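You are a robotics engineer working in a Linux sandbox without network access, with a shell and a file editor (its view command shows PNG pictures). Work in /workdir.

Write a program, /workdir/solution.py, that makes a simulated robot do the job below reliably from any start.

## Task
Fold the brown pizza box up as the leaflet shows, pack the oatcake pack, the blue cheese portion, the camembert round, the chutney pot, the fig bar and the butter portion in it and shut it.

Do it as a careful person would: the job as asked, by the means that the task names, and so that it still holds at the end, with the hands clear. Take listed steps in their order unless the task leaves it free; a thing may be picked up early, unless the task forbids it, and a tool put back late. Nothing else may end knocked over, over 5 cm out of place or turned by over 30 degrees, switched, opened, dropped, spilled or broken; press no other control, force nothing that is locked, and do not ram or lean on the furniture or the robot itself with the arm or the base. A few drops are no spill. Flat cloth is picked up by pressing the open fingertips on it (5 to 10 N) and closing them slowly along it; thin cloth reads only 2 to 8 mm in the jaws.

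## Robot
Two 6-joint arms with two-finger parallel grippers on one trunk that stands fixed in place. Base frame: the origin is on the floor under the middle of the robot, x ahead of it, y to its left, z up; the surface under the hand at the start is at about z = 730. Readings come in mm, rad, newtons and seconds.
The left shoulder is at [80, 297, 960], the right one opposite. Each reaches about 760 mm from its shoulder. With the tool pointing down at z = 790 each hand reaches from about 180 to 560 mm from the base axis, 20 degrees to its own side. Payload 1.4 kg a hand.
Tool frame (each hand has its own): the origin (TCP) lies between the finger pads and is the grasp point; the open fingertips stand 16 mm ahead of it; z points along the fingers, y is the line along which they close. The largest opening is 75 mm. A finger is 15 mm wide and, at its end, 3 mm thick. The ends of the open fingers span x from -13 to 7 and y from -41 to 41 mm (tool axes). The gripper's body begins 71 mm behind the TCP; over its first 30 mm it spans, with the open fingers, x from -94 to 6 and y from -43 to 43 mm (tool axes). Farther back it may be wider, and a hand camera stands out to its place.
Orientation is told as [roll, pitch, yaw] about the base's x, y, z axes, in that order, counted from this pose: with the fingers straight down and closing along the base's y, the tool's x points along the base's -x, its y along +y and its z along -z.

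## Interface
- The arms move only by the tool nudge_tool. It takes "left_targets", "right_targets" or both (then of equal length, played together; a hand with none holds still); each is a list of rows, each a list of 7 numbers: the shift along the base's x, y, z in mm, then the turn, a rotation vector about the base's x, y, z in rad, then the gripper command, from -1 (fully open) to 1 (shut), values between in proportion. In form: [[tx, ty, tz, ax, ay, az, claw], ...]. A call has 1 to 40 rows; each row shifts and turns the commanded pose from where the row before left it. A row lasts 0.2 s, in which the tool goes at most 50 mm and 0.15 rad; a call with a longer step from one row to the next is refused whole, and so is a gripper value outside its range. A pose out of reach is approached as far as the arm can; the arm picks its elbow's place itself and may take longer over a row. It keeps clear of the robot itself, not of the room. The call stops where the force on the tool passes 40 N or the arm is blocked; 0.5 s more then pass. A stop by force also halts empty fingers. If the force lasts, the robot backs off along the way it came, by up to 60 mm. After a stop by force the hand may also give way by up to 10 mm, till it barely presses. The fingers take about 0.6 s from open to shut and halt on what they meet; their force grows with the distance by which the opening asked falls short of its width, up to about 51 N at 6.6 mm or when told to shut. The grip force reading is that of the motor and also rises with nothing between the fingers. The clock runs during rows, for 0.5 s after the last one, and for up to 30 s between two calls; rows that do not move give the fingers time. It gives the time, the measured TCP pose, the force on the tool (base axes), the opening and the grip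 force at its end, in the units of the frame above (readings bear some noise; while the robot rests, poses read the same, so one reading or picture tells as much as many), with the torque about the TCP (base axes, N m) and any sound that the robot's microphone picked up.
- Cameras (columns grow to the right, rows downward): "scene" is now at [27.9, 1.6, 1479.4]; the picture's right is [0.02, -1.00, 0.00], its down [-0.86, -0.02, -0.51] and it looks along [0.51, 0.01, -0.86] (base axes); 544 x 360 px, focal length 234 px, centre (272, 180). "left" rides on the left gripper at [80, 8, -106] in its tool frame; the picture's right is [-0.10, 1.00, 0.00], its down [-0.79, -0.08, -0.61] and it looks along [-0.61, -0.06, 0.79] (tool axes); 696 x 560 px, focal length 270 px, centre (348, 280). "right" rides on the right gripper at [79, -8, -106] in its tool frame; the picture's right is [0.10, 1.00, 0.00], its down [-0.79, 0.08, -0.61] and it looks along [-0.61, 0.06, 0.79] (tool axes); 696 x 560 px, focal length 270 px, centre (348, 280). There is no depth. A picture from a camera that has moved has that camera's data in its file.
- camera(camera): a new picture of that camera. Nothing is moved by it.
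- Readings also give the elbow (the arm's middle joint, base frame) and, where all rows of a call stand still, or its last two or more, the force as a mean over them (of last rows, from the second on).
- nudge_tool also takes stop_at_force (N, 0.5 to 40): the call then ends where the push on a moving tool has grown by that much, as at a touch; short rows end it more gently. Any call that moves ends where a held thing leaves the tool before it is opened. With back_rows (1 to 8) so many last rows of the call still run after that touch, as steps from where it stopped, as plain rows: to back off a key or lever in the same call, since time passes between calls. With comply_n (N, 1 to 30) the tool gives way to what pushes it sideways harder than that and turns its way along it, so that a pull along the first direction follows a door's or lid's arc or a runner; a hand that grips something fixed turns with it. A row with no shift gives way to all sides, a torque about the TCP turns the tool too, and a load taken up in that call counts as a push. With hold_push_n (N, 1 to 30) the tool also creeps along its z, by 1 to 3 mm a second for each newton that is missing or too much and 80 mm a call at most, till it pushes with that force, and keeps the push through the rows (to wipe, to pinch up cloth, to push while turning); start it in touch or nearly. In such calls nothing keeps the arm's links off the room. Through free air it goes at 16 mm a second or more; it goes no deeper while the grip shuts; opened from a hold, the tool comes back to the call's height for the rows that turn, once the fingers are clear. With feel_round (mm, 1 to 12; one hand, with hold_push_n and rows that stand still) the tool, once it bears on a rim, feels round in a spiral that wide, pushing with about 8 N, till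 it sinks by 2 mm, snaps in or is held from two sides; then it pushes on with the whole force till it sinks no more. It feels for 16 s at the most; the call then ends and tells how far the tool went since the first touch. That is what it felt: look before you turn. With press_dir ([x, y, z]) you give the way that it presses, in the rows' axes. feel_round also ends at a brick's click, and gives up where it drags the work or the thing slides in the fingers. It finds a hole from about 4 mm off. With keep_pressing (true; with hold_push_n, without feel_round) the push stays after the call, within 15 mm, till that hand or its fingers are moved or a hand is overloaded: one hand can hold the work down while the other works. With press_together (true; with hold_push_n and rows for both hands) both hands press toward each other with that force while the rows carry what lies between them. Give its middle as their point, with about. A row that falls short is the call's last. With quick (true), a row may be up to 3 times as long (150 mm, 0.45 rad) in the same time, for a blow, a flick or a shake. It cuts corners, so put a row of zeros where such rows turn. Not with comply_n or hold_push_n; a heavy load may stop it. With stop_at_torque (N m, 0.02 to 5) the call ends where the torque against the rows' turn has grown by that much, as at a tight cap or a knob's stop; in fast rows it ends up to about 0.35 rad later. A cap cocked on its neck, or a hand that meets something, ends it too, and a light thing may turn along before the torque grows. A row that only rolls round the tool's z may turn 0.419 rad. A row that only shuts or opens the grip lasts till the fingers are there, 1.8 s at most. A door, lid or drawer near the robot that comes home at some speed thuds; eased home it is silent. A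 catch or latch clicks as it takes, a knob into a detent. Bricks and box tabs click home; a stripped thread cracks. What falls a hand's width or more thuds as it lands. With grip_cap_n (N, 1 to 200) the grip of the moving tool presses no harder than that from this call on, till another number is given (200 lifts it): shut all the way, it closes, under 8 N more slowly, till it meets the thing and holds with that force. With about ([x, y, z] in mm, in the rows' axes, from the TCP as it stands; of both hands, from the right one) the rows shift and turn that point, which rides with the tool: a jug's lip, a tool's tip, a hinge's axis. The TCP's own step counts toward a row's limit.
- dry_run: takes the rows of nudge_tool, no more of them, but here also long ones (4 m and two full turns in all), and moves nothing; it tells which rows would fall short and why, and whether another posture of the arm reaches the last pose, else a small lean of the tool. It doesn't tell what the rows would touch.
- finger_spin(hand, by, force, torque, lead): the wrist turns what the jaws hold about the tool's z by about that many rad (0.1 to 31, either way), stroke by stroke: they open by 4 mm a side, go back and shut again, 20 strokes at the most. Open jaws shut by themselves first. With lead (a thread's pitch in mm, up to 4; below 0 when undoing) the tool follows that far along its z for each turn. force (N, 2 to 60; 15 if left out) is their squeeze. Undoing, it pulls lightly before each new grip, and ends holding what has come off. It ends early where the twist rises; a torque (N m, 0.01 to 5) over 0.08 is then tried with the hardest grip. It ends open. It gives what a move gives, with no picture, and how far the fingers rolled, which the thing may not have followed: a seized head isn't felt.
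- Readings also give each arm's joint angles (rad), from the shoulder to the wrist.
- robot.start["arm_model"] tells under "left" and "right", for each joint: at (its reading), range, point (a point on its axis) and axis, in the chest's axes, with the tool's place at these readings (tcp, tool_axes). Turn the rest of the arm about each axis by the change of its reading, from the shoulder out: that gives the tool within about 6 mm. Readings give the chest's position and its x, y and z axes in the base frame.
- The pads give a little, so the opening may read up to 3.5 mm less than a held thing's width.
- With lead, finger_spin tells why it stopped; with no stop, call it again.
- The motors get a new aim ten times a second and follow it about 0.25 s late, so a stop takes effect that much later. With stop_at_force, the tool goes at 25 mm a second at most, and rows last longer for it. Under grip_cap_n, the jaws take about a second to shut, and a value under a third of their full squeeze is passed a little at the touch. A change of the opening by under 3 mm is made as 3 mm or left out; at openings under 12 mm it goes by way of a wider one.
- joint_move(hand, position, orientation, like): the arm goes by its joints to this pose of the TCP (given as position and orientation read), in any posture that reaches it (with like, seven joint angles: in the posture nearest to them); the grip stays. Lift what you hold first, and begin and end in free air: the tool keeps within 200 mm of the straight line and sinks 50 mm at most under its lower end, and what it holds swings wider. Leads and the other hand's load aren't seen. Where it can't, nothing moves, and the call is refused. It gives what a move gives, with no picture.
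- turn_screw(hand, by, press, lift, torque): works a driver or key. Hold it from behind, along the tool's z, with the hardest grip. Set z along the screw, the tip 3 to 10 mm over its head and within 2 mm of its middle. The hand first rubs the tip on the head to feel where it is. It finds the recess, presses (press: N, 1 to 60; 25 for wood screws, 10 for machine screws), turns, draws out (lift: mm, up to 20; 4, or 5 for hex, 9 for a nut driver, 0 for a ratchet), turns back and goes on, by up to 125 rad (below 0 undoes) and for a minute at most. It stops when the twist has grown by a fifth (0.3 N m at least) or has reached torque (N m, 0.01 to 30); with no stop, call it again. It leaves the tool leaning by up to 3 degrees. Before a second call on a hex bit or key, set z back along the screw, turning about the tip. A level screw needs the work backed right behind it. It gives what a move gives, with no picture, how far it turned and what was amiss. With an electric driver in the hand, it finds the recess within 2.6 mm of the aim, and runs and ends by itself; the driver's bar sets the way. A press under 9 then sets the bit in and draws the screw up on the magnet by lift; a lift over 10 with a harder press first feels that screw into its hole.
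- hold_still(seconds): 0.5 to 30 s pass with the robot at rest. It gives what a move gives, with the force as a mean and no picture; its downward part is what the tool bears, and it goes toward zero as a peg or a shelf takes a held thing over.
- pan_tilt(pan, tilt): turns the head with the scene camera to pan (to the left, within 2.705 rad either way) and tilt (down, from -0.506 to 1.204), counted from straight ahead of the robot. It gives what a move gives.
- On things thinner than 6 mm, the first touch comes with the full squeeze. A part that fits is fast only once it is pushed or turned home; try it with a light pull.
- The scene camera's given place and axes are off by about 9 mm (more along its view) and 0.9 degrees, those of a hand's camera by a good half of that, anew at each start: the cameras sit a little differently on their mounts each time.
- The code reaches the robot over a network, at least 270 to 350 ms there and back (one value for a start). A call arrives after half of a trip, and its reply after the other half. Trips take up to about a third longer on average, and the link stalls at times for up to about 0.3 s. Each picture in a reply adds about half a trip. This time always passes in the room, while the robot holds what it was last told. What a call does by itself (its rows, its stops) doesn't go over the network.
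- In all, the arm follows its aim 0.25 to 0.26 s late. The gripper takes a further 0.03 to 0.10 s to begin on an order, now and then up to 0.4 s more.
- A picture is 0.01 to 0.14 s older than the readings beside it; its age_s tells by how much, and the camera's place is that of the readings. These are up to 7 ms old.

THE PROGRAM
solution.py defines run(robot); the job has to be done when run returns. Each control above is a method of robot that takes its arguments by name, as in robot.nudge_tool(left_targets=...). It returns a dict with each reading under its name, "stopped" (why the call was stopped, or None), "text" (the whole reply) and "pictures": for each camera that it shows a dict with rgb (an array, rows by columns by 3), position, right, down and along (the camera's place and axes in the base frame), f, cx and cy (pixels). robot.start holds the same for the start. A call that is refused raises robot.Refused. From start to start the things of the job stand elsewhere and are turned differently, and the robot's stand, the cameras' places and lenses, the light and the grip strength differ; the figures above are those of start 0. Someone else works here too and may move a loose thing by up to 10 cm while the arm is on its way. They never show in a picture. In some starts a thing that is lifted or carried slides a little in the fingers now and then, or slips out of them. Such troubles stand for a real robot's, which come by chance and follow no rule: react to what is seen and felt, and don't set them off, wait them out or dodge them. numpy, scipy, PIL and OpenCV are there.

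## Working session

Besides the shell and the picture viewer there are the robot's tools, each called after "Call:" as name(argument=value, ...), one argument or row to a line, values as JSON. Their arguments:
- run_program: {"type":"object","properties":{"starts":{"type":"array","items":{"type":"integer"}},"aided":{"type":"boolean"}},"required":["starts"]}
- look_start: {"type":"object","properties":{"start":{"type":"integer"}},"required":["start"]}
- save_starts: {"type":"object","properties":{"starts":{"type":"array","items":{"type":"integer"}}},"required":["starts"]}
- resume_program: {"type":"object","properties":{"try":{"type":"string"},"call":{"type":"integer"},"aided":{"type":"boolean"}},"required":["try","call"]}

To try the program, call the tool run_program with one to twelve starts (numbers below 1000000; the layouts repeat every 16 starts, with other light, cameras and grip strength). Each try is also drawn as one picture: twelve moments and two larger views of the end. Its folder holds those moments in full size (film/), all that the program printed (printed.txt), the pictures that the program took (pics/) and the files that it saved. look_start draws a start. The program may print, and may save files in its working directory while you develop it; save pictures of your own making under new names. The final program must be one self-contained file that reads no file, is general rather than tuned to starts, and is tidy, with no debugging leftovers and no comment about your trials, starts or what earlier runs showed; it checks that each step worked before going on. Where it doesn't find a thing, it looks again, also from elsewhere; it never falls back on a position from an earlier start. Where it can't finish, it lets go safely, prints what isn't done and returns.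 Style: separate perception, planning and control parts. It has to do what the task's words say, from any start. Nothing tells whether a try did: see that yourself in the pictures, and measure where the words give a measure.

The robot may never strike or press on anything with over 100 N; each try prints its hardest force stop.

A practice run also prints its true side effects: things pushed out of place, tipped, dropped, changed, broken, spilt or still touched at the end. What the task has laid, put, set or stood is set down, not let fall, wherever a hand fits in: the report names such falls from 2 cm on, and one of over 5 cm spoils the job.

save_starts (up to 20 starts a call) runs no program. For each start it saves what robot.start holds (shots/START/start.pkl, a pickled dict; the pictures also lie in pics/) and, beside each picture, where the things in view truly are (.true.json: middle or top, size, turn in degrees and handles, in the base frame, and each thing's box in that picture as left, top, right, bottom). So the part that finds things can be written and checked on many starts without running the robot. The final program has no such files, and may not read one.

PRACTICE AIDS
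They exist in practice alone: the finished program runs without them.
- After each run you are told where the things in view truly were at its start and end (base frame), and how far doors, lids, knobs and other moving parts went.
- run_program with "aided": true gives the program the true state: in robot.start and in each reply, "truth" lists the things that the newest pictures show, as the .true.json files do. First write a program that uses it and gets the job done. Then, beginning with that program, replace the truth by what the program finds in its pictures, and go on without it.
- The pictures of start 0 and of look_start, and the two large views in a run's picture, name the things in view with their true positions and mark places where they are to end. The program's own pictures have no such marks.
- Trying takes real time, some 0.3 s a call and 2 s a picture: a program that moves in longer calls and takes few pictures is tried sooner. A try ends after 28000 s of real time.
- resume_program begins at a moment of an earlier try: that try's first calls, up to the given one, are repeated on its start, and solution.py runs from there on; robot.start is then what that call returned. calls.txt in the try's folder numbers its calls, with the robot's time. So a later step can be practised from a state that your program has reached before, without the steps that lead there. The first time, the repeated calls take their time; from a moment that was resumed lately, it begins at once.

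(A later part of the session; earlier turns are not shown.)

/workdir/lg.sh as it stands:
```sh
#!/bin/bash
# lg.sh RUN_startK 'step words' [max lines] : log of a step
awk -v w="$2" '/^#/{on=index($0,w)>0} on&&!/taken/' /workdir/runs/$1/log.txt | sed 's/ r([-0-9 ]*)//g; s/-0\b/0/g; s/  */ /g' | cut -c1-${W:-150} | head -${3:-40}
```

```bash
cd /workdir; sed -n 400,750p src/e_plan.py
```

```text
        hand.go(*crease.astride(roll, height), 3, SHUT, force=-5 * UP, moment=0.4 * crease.axis, speed=70)
        hand.rest(5)
        self.body.play()
        if not hand.holds(1.2, 12):
            return self.bench.let_go(hand, 70)
        hand.go(*crease.astride(max(roll, 4), height), force=-2 * UP, moment=0.4 * crease.axis)
        if work is not None:
            self.bench.shift([hand], work)
            crease = Crease(name, work)
        top = first(range(top, 20, -1), lambda r: hand.reaches(*crease.astride(r + 1, height)))
        for r in np.linspace(4, top, 10)[1:]:
            hand.go(*crease.astride(r, height), force=-6 * UP, moment=0.7 * crease.axis)
        self.body.wait(10)
        self.overfolds[name] += hand.holds(1.2, 12) and hand.tip()[1][:, 2] @ crease.out > sin(40)
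        for r in np.linspace(top, -3, 9)[1:]:
            hand.go(*crease.astride(r, height), force=-UP * r / top * 4)
        self.bench.shift([hand], end)
        self.bench.let_go(hand)
        self.bench.expect(name, 85, 55, 100)

    def work_on(self, name, top, work, end):
        """One pass on a flat panel, by how far it has got; True once it stands."""
        crease, angle = Crease(name, self.belief.place), self.belief.angle(name)
        self.passes[name] += 1
        if angle < 17 and self.passes[name] % 2 == 0:
            self.lift(crease)
        elif angle < 23:
            self.roll_up(crease, max(angle, 8))
        else:
            self.bend_over(crease, angle, top, work, end)

    def stands(self, name):
        return self.measure(name) > 70 and self.overfolds[name] > 0 or self.overfolds[name] > 2

    def near_side(self):
        name, site = 'near side', self.bench.site
        if self.stands(name):
            return True
        crease = Crease(name, self.belief.place)
        miss = site.near_crease + 10 - crease.point[0]
        if self.belief.angle(name) < 50 and not -22 < miss < 12:
            return self.bench.drag(np.array([miss, -8, 0]))
        work = np.array([max(site.edge + 40, 360), site.walls[1], 0])
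        self.work_on(name, 56, work, site.walls)

    def far_side(self):
        if self.stands('far side'):
            return True
        if self.bench.astray(self.bench.site.walls, (22, 45, 12)):
            return self.bench.carry(self.bench.site.walls)
        self.work_on('far side', 58, None, self.bench.site.walls)

    def pin(self, spot, bearings):
        """Press the blank down with a left fingertip, the hand slanting out of the right one's way."""
        hand, point = self.left, self.bench.frame.at(*spot, CARD)
        ways = [turn(UP, bearing) @ self.bench.frame.X for bearing in bearings]
        R = first((tool_axes(out * sin(slant) - UP * cos(slant), -out) for out in ways for slant in range(48, 70, 3)),
                  lambda R: all(hand.reaches(point + p, R, 1, 26) for p in (10 * R[:, 2], HOVER * UP)))
        self.bench.travel(hand, point + HOVER * UP, R, 26, 1)
        hand.go(point + 3 * UP, speed=90)
        hand.rest(1)
        hand.go(point, force=-8 * UP)
        self.body.play(slack=25)

    def turn_ear(self, name):
        """Take an ear from above and turn it in about its crease, far past square."""
        hand, frame = self.right, self.bench.frame
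        sx, sy = np.sign(PANELS[name].outline.mean(0)[:2])
        found = self.belief.angle(name)

        def pose(lean, angle, rise=0):
            axis = UP * cos(lean) + sx * frame.X * sin(lean)
            ear = turn(axis, sx * sy * angle) @ (sy * frame.Y)
            return frame.at(94 * sx, 95.5 * sy, CARD / 2) + 22 * axis + 42 * ear + rise * UP, tool_axes(-axis, cross(sx * ear, axis))

        lean = first(np.arange(4 if sx < 0 else 0, -12, -2), lambda a: all(hand.reaches(*pose(a, *p)) for p in ((40, 0), (85, 50))))
        start = first(found + np.arange(0, 20, 2), lambda a: all(hand.reaches(*pose(lean, a, z)) for z in (0, 50)))
        top = first(range(150, 110, -3), lambda a: hand.reaches(*pose(lean, a)))
        self.bench.travel(hand, *pose(lean, start, 50), 45 + 1.5 * (start - found))
        hand.go(*pose(lean, start), speed=80)
        hand.go(width=3, squeeze=10)
        hand.rest(3)
        self.body.play(cap=18)
        self.bench.expect(name, found, -15, 100)
        self.belief.loosen(3, 1)
        if not hand.holds(1, 10):
            return self.bench.let_go(hand, 45)
        for angle in np.arange(top, start, -7.5)[::-1]:
            hand.go(*pose(lean, angle), moment=-0.15 * sx * sy * pose(lean, 0)[1][:, 2], swing=0.7)
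        self.body.wait(12 if sy > 0 else 2)
        for angle in np.arange(top, 84, -7.5)[1:]:
            hand.go(*pose(lean, angle), swing=0.7)
        hand.rest(1)
        self.body.play()
        held = hand.holds(1, 10)
        self.bench.let_go(hand, 28)
        self.bench.expect(name, *((86, 60, 100) if held else (found, -15, 100)))

    def ears(self, side, spot, bearings):
        """Turn both ears of a side in, with the blank pinned at a spot."""
        bench, names = self.bench, (side + ' front ear', side + ' back ear')
        bench.inspect(self.right, (0, -60, HOVER + 20), 90, names[:1])
        if names[1] in bench.doubts:
            bench.inspect(self.right, (0, -30, HOVER + 20), -80, names)
        open_ears = [name for name in names if self.belief.angle(name) < 66]
        if not open_ears:
            return True
        if bench.astray(bench.site.walls):
            return bench.carry(bench.site.walls)
        bench.hover(self.right, bench.frame.at(0, -70, HOVER + 20), 90)
        self.pin(spot, bearings)
        for name in open_ears:
            bench.confirm(self.right)
            self.turn_ear(name)
        self.left.go()
        self.left.go(self.left.aimed_tip(1)[0] + HOVER * UP)
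        bench.park(self.left)

    def near_ears(self):
        return self.ears('near', (70, 185), (-100, -90))

    def far_ears(self):
        site = self.bench.site
        return self.ears('far', (max(site.edge + 30 - site.walls[0], -60), 142), (-44, -52, -60, -68))

    def front_edge(self):
        """Raise the end of the front strip, so that a finger gets under it."""
        angle = self.measure('inner') + self.belief.angle('rim')
        crease = Crease('inner', self.belief.place)
        if angle > 15:
            return True
        self.belief.set_angle('rim', 3, 3)
        self.passes['inner'] += 1
        if angle < 7:
            self.lift(crease, 14, 36)
        else:
            self.roll_up(crease, angle, 52, 7)

    def front_wall(self):
        """While the right hand holds the near side upright, roll the front strip over the ears and seat its tabs."""
        bench, hand, site = self.bench, self.left, self.bench.site
        bench.inspect(self.right, (-30, -20, HOVER + 10), 90)
        bench.grip_side('far side', -10, 6)
        bench.let_go(self.right, 30)
        self.belief.loosen(3, 1)
        bench.inspect(self.right, (-30, -20, HOVER + 10), 90)
        bench.grip_side('near side', -45, 0, 22)
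        bench.shift([self.right], site.front)
        self.press_side()
        bench.travel(hand, bench.frame.at(-5, 225, HOVER), bench.frame.front_tool(-42, 8), 0, -1)
        bench.confirm(self.right)
        bench.confirm(hand)
        self.body.heard = ''
        bench.expect('front', 45, 0, 100)
        self.sweep(self.UNDER_STRIP, self.FRONT_UP)
        if bench.astray(site.rolled, (99, 50, 99)):
            self.right.go(force=5 * bench.frame.Y - 3 * UP)
            self.body.play()
            bench.shift([self.right, hand], site.rolled)
            self.press_side()
            bench.look(self.right)
        lean = self.sweep(self.OVER_RIM, self.INNER_DOWN)
        latched = self.seat_tabs(lean)
        bench.let_go(hand, 36 if latched else 75)
        bench.park(hand)
        if latched:
            for name, angle in (('front', 90), ('rim', 86), ('inner', 94), ('near side', 89), ('far side', 89)):
                bench.expect(name, angle)
            self.right.go()
            bench.shift([self.right], site.near_wing)
        bench.let_go(self.right)
        return latched

    def press_side(self):
        frame = self.bench.frame
        self.right.go(force=2.5 * frame.Y - 14 * UP, moment=0.15 * frame.Y)

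    def sweep(self, *paths):
        """Lead the inner left fingertip through the marks of these paths; gives the hand's last lean."""
        hand, frame = self.left, self.bench.frame
        for marks in paths:
            lean = first(range(6, 50, 2), lambda a: all(hand.reaches(frame.at(-5, y, z), frame.front_tool(roll, a - 2), -1, width + 15)
                                                        for y, z, roll, width, *_ in marks))
            for y, z, roll, width, along, up in marks:
                hand.go(frame.at(-5, y, z), frame.front_tool(roll, lean), width, finger=-1, force=along * frame.Y + up * UP, speed=60)
                hand.rest(2)
            self.body.play()
        return lean

    def seat_tabs(self, lean):
        """Squeeze the double wall flat at its foot, then ease the grip and stroke it down till both tabs have clicked."""
        hand, frame = self.left, self.bench.frame
        for caps in ((11, 7), (13, 9, 5), (8, 4)):
            hand.go(frame.at(-5, 76, 9), width=40, finger=-1, force=2 * frame.Y - 2 * UP, speed=40)
            hand.go(frame.at(-5, 96, 11), width=8, squeeze=SHUT, finger=0, force=-frame.Y - UP, speed=40)
            hand.rest(6)
            self.body.play(cap=200)
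            for cap in caps:
                hand.rest(2)
                hand.go(frame.at(-5, 96, 6), force=-frame.Y - 16 * UP, speed=40)
                hand.rest(4)
                self.body.play(cap=cap)
                if self.body.heard.count('click') >= 2:
                    return True
            hand.go(force=-2 * UP)
        return 'click' in self.body.heard

    def flap(self):
        site = self.bench.site
        if self.stands('flap'):
            return True
        if self.bench.astray(site.near_wing, (35, 60, 15)):
            return self.bench.carry(site.near_wing)
        self.work_on('flap', 52, None, site.near_wing)

    def near_wing(self):
        name, site = 'near wing', self.bench.site
        if self.stands(name):
            return True
        crease = Crease(name, self.belief.place)
        if not -12 < crease.point[0] - site.near_crease - 10 < 22:
            return self.bench.carry(site.near_wing)
        self.work_on(name, 58, crease.place_for(258, -10 if site.edge > 300 else 0), site.far_wing)

    def far_wing(self):
        site = self.bench.site
        if self.stands('far wing'):
            return True
        if self.bench.astray(site.far_wing, (22, 60, 12)):
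            return self.bench.carry(site.far_wing)
        self.work_on('far wing', 58, None, site.packing)

    def hold_front(self):
        """Clamp the front wall with the left hand and press it on the table."""
        hand, bench = self.left, self.bench
        for arrived in (False, True):
            frame = bench.frame
            point = frame.at(-5, 95, 26)
            lean = first(range(6, 45, 2), lambda a: all(hand.reaches(point + z * UP, frame.front_tool(-2, a - 2)) for z in (0, 55)))
            bench.travel(hand, point + 52 * UP, frame.front_tool(-2, lean), 45)
            if not arrived:
                bench.confirm(hand)
        hand.go(point, speed=80)
        hand.go(width=9, squeeze=SHUT)
        hand.rest(3)
        hand.go(force=-10 * UP)
        self.body.play(cap=200)
        if not hand.holds(5, 16):
            raise Interrupted('missed the front wall')

    def back_wall(self):
        """Swing the lid up by its near wing, which folds the back wall; it then stands half open."""
        bench, hand = self.bench, self.right
        if 'back' in bench.doubts:
            bench.inspect(hand, (-150, -120, 150), 0, ['back'])
            if self.belief.angle('back') > 25:
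                return True
        bench.inspect(hand, (0, -200, HOVER + 10), 90)
        if bench.astray(bench.site.packing, (25, 30, 9)):
            return bench.carry(bench.site.packing)
        self.hold_front()
        frame, start = bench.frame, self.belief.angle('back')

        def pose(angle, rise=0):
            point = frame.on_lid(0.9 * angle, 0.1 * angle, -92, 152, 20) + rise * UP
            tools = (turn(frame.X, roll) @ upright(frame.place[2] + 90) for roll in np.arange(10 - 0.15 * angle, -30, -3))
            return point, first(tools, lambda R: hand.reaches(point, R))

        bench.travel(hand, *pose(start, 55), 40)
        hand.go(*pose(start), speed=70)
        hand.go(width=3, squeeze=20)
        hand.rest(4)
        self.body.play(cap=16)
        if not hand.holds(1, 10):
            raise Interrupted('missed the wing')
        bench.expect('back', 45, 0, 80)
        self.belief.set_angle('lid', 3, 4)
        for angle in np.linspace(start, 100, 16)[1:]:
            hand.go(*pose(angle))
        self.body.wait(4)
        for angle in np.linspace(100, 45, 9)[1:]:
            hand.go(*pose(angle))
        hand.go(width=26)
        hand.rest(2)
        hand.go(hand.aimed_tip()[0] + 60 * (frame.Y * cos(45) + UP * sin(45)))
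        self.body.play(cap=200)
        bench.let_go(self.left)
        self.belief.loosen(5, 1.5)

    def shut(self):
        """Push the lid over from behind; the left hand holds the box, then guides the flap in."""
        bench, hand = self.bench, self.right
        bench.park(hand)
        self.hold_front()
        frame, x = bench.frame, -10
        end = frame.local(frame.on_lid(self.belief.angle('back'), self.belief.angle('lid'), x, 188, 0))

        def behind(y, z, roll):
            point = frame.at(x, y, z)
            return point, frame.front_tool(roll, first(range(20, 70, 4), lambda a: hand.reaches(point, frame.front_tool(roll + 3, a - 3))))

        bench.travel(hand, *behind(min(end[1] - 45, -300), 110, 62), 0)
        bench.expect('back', 55, 0, 95)
        hand.go(*behind(-200, 108, 62))
        hand.go(*behind(-120, 98, 58), force=3 * frame.Y - UP)
        self.left.rest(6)
        self.left.go(force=-10 * UP - 2 * frame.Y, moment=0.3 * frame.X)
        self.body.play()

        def press(angle, along, roll, forward, down):
            hand.go(frame.on_lid(90, angle, x, along, -4), frame.front_tool(roll, 20), force=forward * frame.Y - down * UP, speed=40)
            hand.rest(3)

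        press(20, 48, 52, 4.5, 3)
        press(38, 48, 45, 3, 6)
        self.body.play()
        guide = frame.front_tool(-32, first(range(10, 45, 2), lambda a: self.left.reaches(frame.at(0, 84, 56), frame.front_tool(-32, a - 2))))
        self.left.go()
        self.left.go(width=28)
        self.left.rest(1)
        self.left.go(frame.at(-5, 104, 64), frame.front_tool(-20, 0) @ frame.front_tool(-32, 0).T @ guide)
        self.left.go(frame.at(0, 100, 64), guide, 0)
        self.left.go(frame.at(0, 84, 56), speed=40)
        self.left.rest(2)
        self.body.settle(self.left)
        press(52, 48, 38, 3, 8)
        press(64, 50, 32, 2.5, 9)
        self.body.play()
        bench.expect('back', 88)
        for push in (2, 5, 8):
            press(78, 53, 26, 2 + 0.5 * push, 11)
            self.left.go(force=-push * frame.Y)
            bench.expect('lid', 78, 35, 95)
            bench.look(self.left, ['lid'])
            if self.belief.angle('lid') > 79.5:
                break
        self.left.go(frame.at(0, 104, 66))
        self.left.go(frame.at(0, 170, 100))
        self.body.play()
        press(84, 54, 22, 0, 14)
        press(90, 54, 20, 0, 16)
        self.body.wait(5)
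        hand.go()
        hand.go(hand.aimed_tip()[0] + 80 * UP, frame.front_tool(10, 20), speed=70)
        bench.expect('lid', 90, 20, 95)
        self.belief.loosen(5, 1.5)
        bench.inspect(self.left, (-30, 150, 90), -70, ['lid'])
        return self.belief.angle('lid') > 85
```

```bash
cd /workdir; cat x1.py; cat dev.py | head -120; W=220 ./lg.sh 060_start51 roll 70
```

```text
def marks(D):
    """log after each sweep mark"""
    def sweep(self,*paths):
        hand,frame=self.left,self.bench.frame
        for marks in paths:
            lean=first(range(6,50,2),lambda a:all(hand.reaches(frame.at(-5,y,z),frame.front_tool(roll,a-2),-1,width+15) for y,z,roll,width,*_ in marks))
            for y,z,roll,width,along,up in marks:
                hand.go(frame.at(-5,y,z),frame.front_tool(roll,lean),width,finger=-1,force=along*frame.Y+up*UP,speed=60); hand.rest(2)
                if y<200: self.body.play()
        return lean
    Folder.sweep=sweep
def batch(robot):
    k=this_start()
    dev_run(robot,limit=1250,go_on=['roll','flap','wing'],tries={'roll':2,'shut':1,'raise':3},patch=marks if k%2 else None)


# ------------------------------------------------------------------ development harness (not part of the program)
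import os, pickle, time, functools, traceback
TN={'right side':'near side','left side':'far side','right front ear':'near front ear','left front ear':'far front ear','right back ear':'near back ear','left back ear':'far back ear','front wall':'front','wall top':'rim','inner wall':'inner','back wall':'back','lid':'lid','lid flap':'flap','right lid wing':'near wing','left lid wing':'far wing'}
SH={n:''.join(w[0] for w in n.split()).upper() if ' ' in n else n for n in NAMES}
ints=lambda v:' '.join(f'{x:.0f}' for x in v)
class Dev:
    def __init__(s,robot):
        s.robot=robot; s.start=robot.start; s.Refused=robot.Refused; s.n=0; s.t=0; s.A={n:0. for n in NAMES}; s.shown=dict(s.A); s.box=None; s.live=set(); s.tilt=0; s.T={}; s.f=open('log.txt','w'); s.shots=[]; s.points={}; s.bench=None; s.note(robot.start); s.fits=[]
    def log(s,*a): print(*a,file=s.f,flush=True)
    def note(s,r):
        s.t=r.get('time_s',s.t)
        if r.get('truth'): s.live={TN.get(t['name'].replace('brown pizza box ','')) for t in r['truth']}
        for t in r.get('truth') or []:
            n=t['name'].replace('brown pizza box ',''); s.T[t['name']]=t
            if n in TN: s.A[TN[n]]=t['now']
            if t['name']=='brown pizza box': s.box=np.r_[t['centre'][:2],t['yaw']%360-180]; s.tilt=t['tilt']
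    def truth(s):
        if s.box is None: return ''
        ch=[n for n in NAMES if abs(s.A[n]-s.shown[n])>1.9]; s.shown.update({n:s.A[n] for n in ch})
        return '| '+' '.join(f'{SH[n]}={s.A[n]:.0f}' for n in ch)+f' [{ints(s.box)}{" t%d"%s.tilt if s.tilt else ""}]'
    def __getattr__(s,k):
        def call(**kw):
            s.n+=1
            try: r=getattr(s.robot,k)(**kw)
            except s.Refused as e: s.log('  REFUSED',k,e); raise
            s.note(r); s.last=(k,kw)
            if r.get('stopped'): s.log('  STOP',s.n,r['stopped'][:130])
            for key,v in r.items():
                if key not in('stopped','text','time_s','chest position','chest axes','head pan, tilt','truth','pictures','arm_model','taken') and not key.startswith(('left_','right_')) and 'joints allow' not in key and not key.startswith('stop'): s.log('  EXTRA',s.n,key,str(v)[:110])
            return r
        return call
def felt(h):
    p,R,P,A=h.arm.chain(h.q); J=cross(A,h.tip(h.aim.finger)[0]-P)/1000; w=1/(FRICTION*STIFFNESS)
    return np.linalg.lstsq(J*w[:,None],STIFFNESS*(h.aim.plain+h.aim.lead*.5-h.read_joints)*w,rcond=None)[0]
def wrap(cls,name,before=None,after=None):
    f=getattr(cls,name)
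    @functools.wraps(f)
    def g(self,*a,**k):
        if before: before(self,*a,**k)
        try: r=f(self,*a,**k)
        except Interrupted as e:
            if not hasattr(e,'said'): e.said=1; D.log('  INTERRUPTED',name,str(e)[:60],[f'{t.name}:{t.lineno}' for t in traceback.extract_tb(e.__traceback__) if t.name!='g'][-4:])
            raise
        if after: after(self,r,*a,**k)
        return r
    setattr(cls,name,g)
def on_take(b,r,reply):
    k,kw=D.last; F=D.bench.frame; out=[]
    for h in b.hands:
        if h.name+'_targets' in kw or k=='hold_still' and h.aim.squeeze:
            (t,R),(g,Rg)=h.tip(h.aim.finger),h.aimed_tip(h.aim.finger)
            out.append(f"{h.name[0].upper()}({ints(F.local(t))}) e({ints((t-g)@F.R)}) r({ints(deg(turn_between(Rg,R))@F.R)}) f({ints(felt(h)@F.R)}) w{h.width:.0f} g{h.grip:.0f}")
    D.log(f'  {D.n} {D.t:.0f}s',*out,D.truth())
def on_shoot(b,shot,hand,*a):
    B=D.bench.belief; d={k:v for k,v in shot.__dict__.items() if k in('name','joints','mount','mount_axes','width','other_spheres')}
    d.update(n=D.n,pic={k:v for k,v in shot.picture.items() if k!='rgb'},mean=B.mean.copy(),cov=B.cov.astype('f4'),doubts=dict(D.bench.doubts),box=D.box,A=dict(D.A),read=hand.read_joints,foods={f.name:D.T.get(f.name) for f in D.bench.foods}); D.shots.append(d)
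def on_accept(B,ok,score,mean,cov,found):
    e='' if D.box is None else f'err({ints(mean[B.PLACE]-D.box)}) '+' '.join(f'{SH[n]}{a-D.A[n]:+.0f}' for n,a in zip(NAMES,mean[B.ANGLES]) if abs(a-D.A[n])>3.5 and n in D.live and n not in riders(D.bench.doubts))
    D.shots[-1].update(after=mean.copy(),ok=ok,score=score,found=found)
    D.log(f'  {D.n} look{len(D.shots)-1} {D.shots[-1]["name"][0]} {"ok" if ok else "REJECT"} {found:.2f}/{score:.0f} ({ints(mean[B.PLACE])})',e,D.truth())
def on_seek(f,r,shot,camera,spots):
    t=D.T.get(f.name); e='' if t is None or r[0] is None else ints(np.r_[r[0][:2]-t['centre'][:2],0 if f.round else (r[0][2]-t['yaw'])%180-90])
    D.log(f'    {f.name[:7]} {r[1]:.2f} at({"" if r[0] is None else ints(r[0])}) err({e})')
def snapshot():
    b=D.bench; keep=lambda o,skip:{k:v for k,v in o.__dict__.items() if k not in skip}
    return pickle.dumps(dict(belief=(b.belief.mean,b.belief.cov),checks=b.belief.mount_checks,hands=[keep(h,('arm','nominal')) for h in b.body.hands],foods=[(f.place,f.floor) for f in b.foods],site=b.site and b.site.__dict__,bench=keep(b,('body','left','right','belief','foods','site','persist')),
        folder=keep(D.folder,('bench','body','belief','left','right')),packed=[f.name for f in D.packer.packed],dev=(D.A,D.box,D.T)))
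def restore(S):
    b=D.bench; S=pickle.loads(S); b.belief.mean,b.belief.cov=S['belief']; b.belief.mount_checks=S.get('checks',b.belief.mount_checks); b.__dict__.update(S['bench']); D.folder.__dict__.update(S['folder']); D.A,D.box,D.T=S['dev']
    for h,d in zip(b.body.hands,S['hands']): h.__dict__.update(d)
    b.calibrate()
    for f,(p,z) in zip(b.foods,S['foods']): f.place,f.floor=p,z
    D.packer.packed=[f for f in b.foods if f.name in S['packed']]
    if S['site']: b.site=Site(*S['site']['args']); b.site.args=S['site']['args']
def dev_run(robot,only=None,limit=1100,once=None,resume=None,patch=None,go_on=(),tries={}):
    global D
    D=Dev(robot); bench=D.bench=Bench(D); folder=D.folder=Folder(bench); packer=D.packer=Packer(bench); steps=job(bench,folder,packer)
    wrap(Body,'take',after=on_take); wrap(Body,'shoot',after=on_shoot); wrap(Belief,'accept',after=on_accept); wrap(Food,'seek',after=on_seek)
    wrap(Site,'__init__',after=lambda s,r,*a:(setattr(s,'args',a),D.log(' site',ints(a))))
    fmt=lambda a:getattr(a,'name',None) or (f'{a.food.name[:7]} {a.hand.name} L{a.lengthwise:d} p{a.pitch}' if isinstance(a,Grasp) else f'({ints(a)})' if isinstance(a,(np.ndarray,tuple)) else f'{a:.0f}' if isinstance(a,float) else str(a) if isinstance(a,(str,int)) else '')
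    for cls,names in((Folder,'lift roll_up bend_over pin turn_ear sweep seat_tabs hold_front'),(Bench,'drag carry grip_side search free_hands'),(Packer,'take stow take_stock'),(Body,'withdraw regain')):
        for n in names.split(): wrap(cls,n,before=lambda s,*a,n=n,**k:D.log(' >',n,*map(fmt,a if n!='sweep' else ())))
    wrap(Folder,'measure',after=lambda s,r,n:D.log(f' = {n} {r:.0f} (true {D.A[n]:.0f}) over {s.overfolds[n]:d}'))
    if patch: patch(D)
    def staged(name,step):
        def g(self=None):
            if not any(h.rows for h in bench.body.hands): D.points[D.n]=(name,snapshot())
            if D.t>limit: raise TimeoutError
            D.log(f'# {name} n={D.n} t={D.t:.0f} cpu={time.process_time():.0f}')
            try: return step()
            except Interrupted as e:
                if not hasattr(e,'said'): D.log('  INTERRUPTED',str(e)[:60],[f'{t.name}:{t.lineno}' for t in traceback.extract_tb(e.__traceback__) if t.name!='g'][-4:])
                raise
        g.title=name; return g
    if resume:
        D.n=resume[1]; D.points={k:v for k,v in pickle.load(open(f'/workdir/runs/{resume[0]}/points.pkl','rb')).items() if k<=D.n}; name,S=D.points[D.n]; restore(S)
        steps=steps[[s[0] for s in steps].index(name):]
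    if once: steps=[(n,f,1 if any(w in n for w in once) else k) for n,f,k in steps]
    steps=[(n,f,([v for w,v in tries.items() if w in n]+[k])[0]) for n,f,k in steps]
    if go_on:
        per=bench.persist
        def persist(step,k):
            ok=per(step,k)
            if not ok: D.log('  FAILED',getattr(step,'title',''))
            if not ok and any(w in getattr(step,'title','') for w in go_on): return per(bench.stand_clear,2)
            return ok
        bench.persist=persist
    if only: steps=[s for s in steps if any(w in s[0] for w in only)]
    try: work(bench,[(n,staged(n,f),k) for n,f,k in steps])
    except Exception: D.log(traceback.format_exc()); print(traceback.format_exc()[-400:])
    finally:
        D.log(f'# END n={D.n} t={D.t:.0f}',' '.join(f'{SH[n]}={a:.0f}' for n,a in D.A.items())); pickle.dump(D.shots,open('shots.pkl','wb')); pickle.dump(D.points,open('points.pkl','wb'))
def this_start():
    import re; m=re.search(r'start(\d+)',os.getcwd()); return int(m.group(1)) if m else 0
# roll the front wall n=140 t=436 cpu=14
 141 443s R(-29 -20 79) e(1 0 -3) f(0 1 2) w60 g0 | [413 -220 1]
 142 look29 r ok 0.89/78 (408 -220 1) err(-5 0 0) | [413 -220 1]
 > grip_side far side -10 6
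 143 448s R(93 -11 27) e(-1 -1 4) f(1 0 0) w3 g53 | front=0 FS=92 [412 -222 1]
 144 451s R(98 -10 74) e(4 0 -2) f(-1 0 3) w30 g0 | NFE=90 FS=88 [412 -222 1]
 145 453s R(-30 -19 78) e(0 1 -4) f(0 0 1) w60 g0 | [412 -222 1]
 146 look30 r ok 0.80/73 (407 -223 1) err(-5 -1 0) | [412 -222 1]
 > grip_side near side -45 0 22
 147 458s R(-95 -45 22) e(-1 0 -1) f(0 0 0) w2 g53 | NS=90 [413 -221 1]
 148 461s L(-8 225 69) e(-3 0 -3) f(0 0 1) w0 g41 R(-93 -47 22) e(1 -2 -1) f(-1 4 -17) w2 g53 | [407 -163 0]
 149 look31 r ok 0.73/43 (401 -164 0) err(-6 -1 0) inner+7 | [407 -163 0]
 150 look32 l ok 0.70/70 (401 -164 0) err(-6 -1 0) inner+7 | [407 -163 0]
 151 466s L(-7 170 10) e(-2 0 2) f(0 -3 -1) w0 g41 | front=3 rim=12 inner=35 [407 -163 0]
 152 468s L(-4 153 19) e(1 12 -3) f(1 -9 -1) w0 g41 | front=18 inner=28 [407 -163 0 t1]
 153 470s L(1 137 37) e(6 12 1) f(1 -12 -2) w0 g41 | front=43 [408 -167 -2]
 154 472s L(-1 96 55) e(4 -6 13) f(0 -6 -3) w0 g41 | front=91 FFE=91 [408 -167 -2]
 155 473s L(-3 89 72) e(2 -11 14) f(0 -1 1) w22 g0 | front=88 [408 -167 -2]
 156 475s L(-4 83 77) e(1 -9 9) f(0 -3 -1) w31 g0 | [408 -167 -2]
 157 477s L(-5 76 77) e(0 -4 5) f(0 -6 -2) w38 g2 | front=90 inner=31 [408 -167 -2]
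 158 479s L(-4 67 68) e(1 -2 2) f(0 -6 -5) w41 g1 | rim=20 inner=47 [408 -167 -2]
 159 481s L(-4 60 60) e(1 -4 3) f(0 -5 -6) w41 g0 | rim=26 inner=58 [408 -167 -2]
 160 483s L(-4 59 50) e(1 -4 3) f(0 -3 -5) w38 g1 | rim=30 inner=71 [408 -167 -2]
 161 484s L(-2 61 40) e(3 -7 6) f(0 -1 -6) w36 g0 | inner=88 [408 -167 -2]
 162 486s L(-2 72 30) e(3 -5 4) f(0 2 -5) w31 g0 | front=88 inner=114 [408 -167 -2]
 > seat_tabs 6
 163 490s L(-6 93 15) e(-1 -3 4) f(0 -1 -1) w8 g53 | front=91 rim=57 inner=122 [407 -164 -1]
 164 493s L(-5 93 3) e(0 -3 -3) f(0 -1 -16) w9 g10 | rim=60 inner=120 [407 -164 -1]
 165 496s L(-5 93 3) e(0 -3 -3) f(0 -1 -16) w9 g10 | [407 -164 -1]
 166 500s L(-8 96 5) e(-3 0 -6) f(0 -1 3) w8 g53 | rim=58 inner=122 [406 -162 0 t1]
 167 503s L(-7 95 3) e(-2 -1 -3) f(0 -1 -16) w9 g13 | [406 -162 0]
 168 506s L(-7 95 3) e(-2 -1 -3) f(0 -1 -16) w9 g11 | rim=60 [406 -162 0]
 169 508s L(-7 95 3) e(-2 -1 -3) f(0 -1 -16) w9 g6 | inner=120 [406 -162 0]
 170 513s L(-8 96 6) e(-3 0 -5) f(0 -1 2) w8 g53 | rim=57 inner=122 [406 -161 0 t2]
 171 516s L(-8 95 2) e(-3 -1 -4) f(0 -1 -17) w9 g11 | [406 -161 0]
 172 518s L(-8 95 2) e(-3 -1 -4) f(0 -1 -17) w9 g5 | [406 -161 0]
 173 522s L(-5 93 73) e(0 -3 -3) f(0 1 2) w75 g0 | front=52 rim=33 inner=70 FFE=86 [406 -161 0]
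 174 526s L(-100 534 199) e(-2 -1 -1) f(0 0 3) w75 g0 | [406 -161 0]
 175 529s R(-89 -46 76) e(6 -1 0) f(-1 0 2) w40 g0 | NS=82 [407 -161 0]
# roll the front wall n=175 t=529 cpu=15
 176 532s R(-30 -20 82) e(0 0 0) f(0 0 1) w60 g0 | [407 -161 0]
 177 look33 r ok 0.78/51 (401 -163 0) err(-6 -2 0) NS+8 | [407 -161 0]
 > grip_side far side -10 6
 178 536s R(95 -11 25) e(1 -1 2) f(1 0 0) w3 g54 | FS=92 FFE=89 [407 -162 0]
 179 539s R(97 -11 73) e(3 -1 -3) f(-1 0 3) w30 g0 | FS=88 FFE=86 [407 -162 0]
 180 541s R(-30 -20 79) e(0 0 -3) f(0 1 1) w60 g0 | [407 -162 0]
 181 look34 r ok 0.81/61 (403 -162 1) err(-4 0 1) NS+8 | [407 -162 0]
 > grip_side near side -45 0 22
 182 546s R(-96 -46 22) e(-2 -1 -1) f(0 0 0) w2 g52 | NS=90 [406 -161 0]
 183 549s L(-7 225 70) e(-2 0 -2) f(1 -1 1) w0 g39 R(-93 -45 22) e(1 0 -1) f(-1 3 -16) w2 g52 | [406 -161 0]
 184 look35 r ok 0.85/52 (400 -162 0) err(-6 -1 0) | [406 -161 0]
 185 look36 l ok 0.56/18 (401 -162 0) err(-5 -1 0) | [406 -161 0]
 186 555s L(-5 165 13) e(0 -5 5) f(0 -1 0) w0 g40 | [406 -161 0]
 187 556s L(-3 130 34) e(2 -11 12) f(0 -1 1) w0 g40 | [406 -161 0]
 188 558s L(-4 116 44) e(1 -9 8) f(0 -2 1) w0 g39 | front=75 FFE=88 [406 -161 0]
 189 560s L(-6 101 49) e(-1 -1 7) f(1 -7 -2) w0 g40 | front=91 FFE=91 [407 -162 0]
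 190 562s L(-6 91 67) e(-1 -9 9) f(0 -1 2) w22 g1 | [408 -163 -1]
 191 563s L(-6 83 78) e(-1 -9 10) f(0 -3 -1) w31 g1 | [408 -163 -1]
 192 565s L(-6 78 79) e(-1 -2 7) f(1 -7 -3) w38 g0 | [408 -163 -1]
 193 567s L(-4 69 75) e(1 0 9) f(1 -9 -8) w41 g0 | [408 -163 -1]
 194 569s L(-5 62 66) e(0 -2 9) f(0 -6 -7) w41 g0 | [408 -163 -1]
 195 571s L(-5 60 56) e(0 -3 9) f(0 -4 -7) w38 g1 | [408 -163 -1]
 196 572s L(-4 64 50) e(1 -4 16) f(0 -2 -8) w36 g0 | front=87 [408 -163 -1]
 197 574s L(-2 79 47) e(3 2 21) f(0 0 -10) w30 g0 | front=78 rim=40 inner=80 FFE=88 [408 -163 -1]
 > seat_tabs 6
 198 578s L(-5 93 16) e(0 -3 5) f(0 -1 0) w8 g53 | front=91 rim=57 inner=122 [407 -163 -1]
 199 581s L(-4 92 2) e(1 -4 -4) f(0 -1 -16) w9 g10 | rim=60 inner=120 [407 -163 -1]
 200 583s L(-4 92 2) e(1 -4 -4) f(0 -1 -16) w9 g10 | [407 -163 -1]
 201 588s L(-7 95 6) e(-2 -1 -5) f(0 -1 2) w8 g53 | rim=58 inner=122 [407 -161 0 t2]
 202 591s L(-6 94 2) e(-1 -2 -4) f(0 -1 -16) w9 g13 | [407 -161 0]
```

```bash
cd /workdir; for s in 57 49 53 59 63; do echo == $s; W=130 ./lg.sh 060_start$s roll 40 | awk '/L\(-?[0-9]+ (1[0-7][0-9]|[0-9][0-9]) /||/EXTRA/' | sed 's/\[.*//' | head -19; done; cat src/a_geom.py | sed -n 1,219p | grep -n "Panel(\|PANELS\b" | head -30
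```

```text
== 57
 187 549s L(-4 175 8) e(1 5 0) f(0 -5 -2) w0 g44 | front=4 rim=11 inner=25 
 188 551s L(1 150 24) e(6 9 2) f(0 -7 0) w0 g44 | front=24 inner=22 
 189 552s L(1 121 46) e(6 -4 10) f(-1 -4 2) w0 g44 | front=65 rim=6 inner=16 
 190 554s L(1 99 50) e(6 -3 8) f(-1 -5 0) w0 g44 | front=90 FFE=91 
 192 558s L(0 98 49) e(5 -4 7) f(0 -5 -1) w0 g44 R(-96 -49 24) e(-3 -1 1) f(0 3 -19) w2 g57 | 
 194 561s L(-3 93 72) e(2 -7 14) f(0 -4 0) w22 g0 | rim=9 
 195 562s L(-4 85 77) e(1 -7 9) f(0 -4 -1) w31 g0 | rim=12 inner=23 
 196 564s L(-5 79 78) e(0 -1 6) f(0 -7 -3) w38 g2 | rim=14 inner=27 
 197 566s L(-4 69 71) e(1 0 5) f(0 -7 -6) w41 g1 | rim=24 inner=38 NFE=95 FFE=95 
 198 568s L(-4 63 62) e(1 -1 5) f(0 -5 -6) w41 g1 | rim=42 
 199 570s L(-4 61 52) e(1 -2 5) f(0 -4 -6) w38 g1 | rim=59 
 200 572s L(-3 62 43) e(2 -6 9) f(0 -3 -9) w35 g0 | rim=75 
 201 573s L(-1 72 32) e(4 -5 6) f(0 1 -7) w31 g1 | front=88 rim=97 inner=40 NFE=90 FFE=90 
 202 577s L(-7 94 10) e(-2 -2 -1) f(0 -1 -1) w8 g58 | front=90 rim=69 inner=111 
 203 580s L(-6 93 5) e(-1 -3 -1) f(0 -1 -17) w9 g12 | rim=79 inner=101 
 204 582s L(-6 93 5) e(-1 -3 -1) f(0 -1 -17) w9 g11 | 
 205 587s L(-6 94 14) e(-1 -2 3) f(0 -2 -2) w8 g57 | 
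 EXTRA 206 heard click, click
 206 590s L(-5 93 5) e(0 -3 -1) f(0 -1 -17) w9 g15 | rim=81 inner=99 
== 49
 160 474s L(-4 170 12) e(1 0 4) f(0 -3 -2) w0 g46 | front=3 rim=6 inner=40 
 161 476s L(0 153 20) e(5 12 -2) f(0 -8 -1) w0 g46 | front=18 inner=34 
 162 478s L(4 117 54) e(9 -8 18) f(0 -5 -1) w0 g46 | front=70 inner=29 
 163 479s L(2 96 59) e(7 -6 17) f(0 -6 -2) w0 g46 | front=91 FFE=91 
 165 484s L(3 93 60) e(8 -9 18) f(0 -5 -3) w0 g46 R(-95 -47 24) e(-2 -3 0) f(0 4 -23) w2 g60 | 
 167 486s L(-4 89 76) e(1 -11 18) f(-1 -1 1) w22 g1 | 
 168 487s L(-4 84 83) e(1 -8 15) f(0 -4 -2) w31 g2 | 
 169 489s L(-3 79 83) e(2 -1 11) f(0 -7 -3) w38 g0 | inner=34 
 170 491s L(-4 69 78) e(1 0 12) f(1 -8 -7) w41 g0 | rim=10 inner=46 NFE=94 FFE=94 
 171 493s L(-4 63 70) e(1 -1 13) f(1 -7 -8) w41 g0 | rim=14 inner=59 
 172 495s L(-4 62 60) e(1 -1 13) f(0 -5 -8) w38 g0 | rim=16 inner=74 NFE=97 FFE=97 
 173 496s L(-4 64 55) e(1 -4 21) f(0 -2 -8) w34 g2 | inner=84 
 174 498s L(-2 71 54) e(3 -6 28) f(2 -1 -13) w30 g2 | inner=90 NFE=90 FFE=90 
 175 502s L(-3 94 29) e(2 -2 18) f(1 -3 -5) w8 g60 | rim=54 inner=124 
 176 504s L(-3 95 8) e(2 -1 2) f(0 -1 -18) w9 g12 | rim=59 inner=120 
 177 507s L(-3 95 7) e(2 -1 1) f(0 -1 -18) w9 g6 | 
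 178 512s L(-5 97 7) e(0 1 -4) f(0 -1 2) w8 g60 | rim=57 inner=123 
 179 514s L(-4 97 7) e(1 1 1) f(0 -1 -16) w9 g15 | rim=60 inner=120 
 180 517s L(-4 97 7) e(1 1 1) f(0 -1 -16) w9 g12 | 
== 53
 161 471s L(-7 170 11) e(-2 0 3) f(0 -3 -1) w0 g39 | front=2 rim=12 inner=33 
 162 472s L(-3 153 22) e(2 12 0) f(1 -9 -2) w0 g38 | front=16 rim=15 inner=37 
 163 474s L(-2 118 51) e(3 -7 15) f(0 -3 1) w0 g39 | front=67 rim=12 inner=28 
 164 476s L(-3 95 56) e(2 -7 14) f(0 -5 -2) w0 g39 | front=91 FFE=91 
 165 478s L(-5 88 73) e(0 -12 15) f(0 -1 1) w22 g0 | front=87 FFE=89 
 166 479s L(-6 82 77) e(-1 -10 9) f(0 -2 0) w31 g0 | inner=30 
 167 481s L(-8 75 78) e(-3 -5 6) f(0 -4 -2) w39 g1 | front=90 
 168 483s L(-7 65 70) e(-2 -4 4) f(0 -5 -4) w42 g0 | rim=20 inner=46 
 169 484s L(-8 59 61) e(-3 -5 4) f(0 -4 -5) w42 g0 | rim=26 inner=58 
 170 486s L(-7 57 51) e(-2 -6 4) f(1 -4 -7) w39 g1 | rim=31 inner=71 
 171 488s L(-18 73 26) e(-13 5 -8) f(2 -3 -7) w34 g1 | inner=86 
 172 490s L(-3 68 21) e(2 -9 -5) f(0 3 -3) w31 g1 | rim=28 inner=123 
 173 493s L(-8 92 9) e(-3 -4 -2) f(0 0 2) w8 g50 | rim=57 
 174 496s L(-9 93 6) e(-4 -3 0) f(0 -1 -17) w9 g9 | rim=60 inner=120 
 175 498s L(-9 93 6) e(-4 -3 0) f(0 -1 -17) w9 g8 | 
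 176 503s L(-8 92 5) e(-3 -4 -6) f(1 -1 0) w8 g50 | rim=58 inner=122 
 177 506s L(-8 94 6) e(-3 -2 0) f(1 -1 -17) w9 g16 | rim=60 inner=120 
 178 508s L(-8 94 6) e(-3 -2 0) f(1 -1 -17) w9 g11 | 
 179 510s L(-8 94 6) e(-3 -2 0) f(0 -1 -17) w9 g5 | 
== 59
 150 447s L(-8 168 10) e(-3 -2 2) f(0 -2 -1) w0 g39 | front=2 rim=11 inner=38 
 151 449s L(-3 154 21) e(2 13 -1) f(0 -9 -1) w0 g39 | front=16 
 152 450s L(0 137 36) e(5 12 0) f(0 -11 -2) w0 g39 | front=41 inner=30 
 153 452s L(-2 95 56) e(3 -7 14) f(0 -5 -2) w0 g39 | front=91 FFE=91 
 155 456s L(1 92 57) e(6 -10 15) f(-1 -2 -1) w0 g40 R(-94 -48 23) e(1 -3 0) f(0 4 -21) w2 g51 | 
 157 458s L(-3 89 74) e(2 -11 16) f(-1 0 1) w22 g0 | 
 158 460s L(-5 84 79) e(0 -8 11) f(0 -3 -1) w31 g0 | 
 159 461s L(-5 79 81) e(0 -1 9) f(1 -7 -3) w38 g0 | 
 160 463s L(-5 69 77) e(0 0 11) f(1 -8 -7) w41 g0 | rim=13 inner=42 
 161 465s L(-6 62 66) e(-1 -2 9) f(0 -5 -7) w41 g1 | rim=18 inner=55 
 162 467s L(-7 60 55) e(-2 -3 8) f(0 -5 -7) w38 g0 | rim=24 inner=67 FFE=93 
 163 468s L(-7 62 49) e(-2 -6 15) f(1 -2 -9) w35 g0 | inner=77 
 164 470s L(-5 73 47) e(0 -4 21) f(1 1 -11) w30 g0 | front=86 inner=87 FFE=89 
 165 474s L(-7 94 16) e(-2 -2 5) f(1 -1 -1) w8 g51 | front=91 rim=57 inner=122 
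 166 476s L(-6 93 2) e(-1 -3 -4) f(0 -1 -16) w9 g10 | rim=59 inner=120 
 167 478s L(-6 93 2) e(-1 -3 -4) f(0 -1 -16) w9 g10 | 
 168 483s L(-8 96 5) e(-3 0 -6) f(0 -1 3) w8 g51 | rim=57 inner=122 
 169 486s L(-7 95 1) e(-2 -1 -5) f(0 -1 -16) w9 g16 | 
 170 488s L(-7 95 1) e(-2 -1 -5) f(0 -1 -16) w9 g10 | rim=59 inner=120 
== 63
 163 480s L(-4 169 12) e(1 -1 4) f(1 -2 0) w0 g44 | front=3 rim=9 inner=40 
 164 482s L(-1 154 19) e(4 13 -3) f(0 -8 -1) w0 g44 | front=16 inner=37 
 165 483s L(1 123 41) e(6 -2 5) f(-1 -4 2) w0 g44 | front=59 rim=6 inner=30 
 166 485s L(0 98 48) e(5 -4 6) f(-1 -4 0) w0 g44 | front=90 FFE=91 
 167 487s L(-8 94 62) e(-3 -6 4) f(0 -3 2) w22 g0 | 
 168 488s L(-10 83 72) e(-5 -9 4) f(0 -2 -1) w31 g0 | inner=32 
 169 490s L(-10 75 75) e(-5 -5 3) f(1 -5 -2) w39 g1 | rim=9 inner=37 
 170 492s L(-10 65 66) e(-5 -4 0) f(1 -5 -4) w42 g1 | rim=16 inner=56 
 171 494s L(-10 59 59) e(-5 -5 2) f(0 -4 -5) w42 g0 | rim=20 inner=67 
 172 496s L(-10 58 49) e(-5 -5 2) f(1 -4 -6) w39 g1 | inner=84 
 173 497s L(-9 62 42) e(-4 -6 8) f(1 -2 -7) w34 g0 | inner=101 
 174 499s L(-7 72 32) e(-2 -5 6) f(0 2 -4) w30 g2 | front=88 rim=18 inner=124 
 175 502s L(-10 92 19) e(-5 -4 8) f(1 -1 -1) w8 g57 | front=91 rim=56 
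 176 505s L(-7 93 7) e(-2 -3 1) f(1 -1 -18) w9 g13 | rim=60 inner=120 
 177 508s L(-8 93 4) e(-3 -3 -2) f(0 -1 -17) w9 g6 | 
 178 512s L(-9 94 7) e(-4 -2 -4) f(1 -1 1) w8 g57 | rim=57 inner=122 
 179 515s L(-8 95 5) e(-3 -1 -1) f(0 -1 -16) w9 g16 | 
 180 518s L(-8 95 4) e(-3 -1 -2) f(0 -1 -16) w9 g12 | 
 181 520s L(-8 95 4) e(-3 -1 -2) f(0 -1 -16) w9 g6 | rim=59 inner=120 
197:PANELS = {name: Panel(name, *data) for name, data in blank_panels().items()}
198:NAMES = list(PANELS)
202:    return name is not None and (name == other or rides_on(PANELS[name].parent, other))
215:    for panel, angle in zip(list(PANELS.values())[1:], angles[1:]):
```

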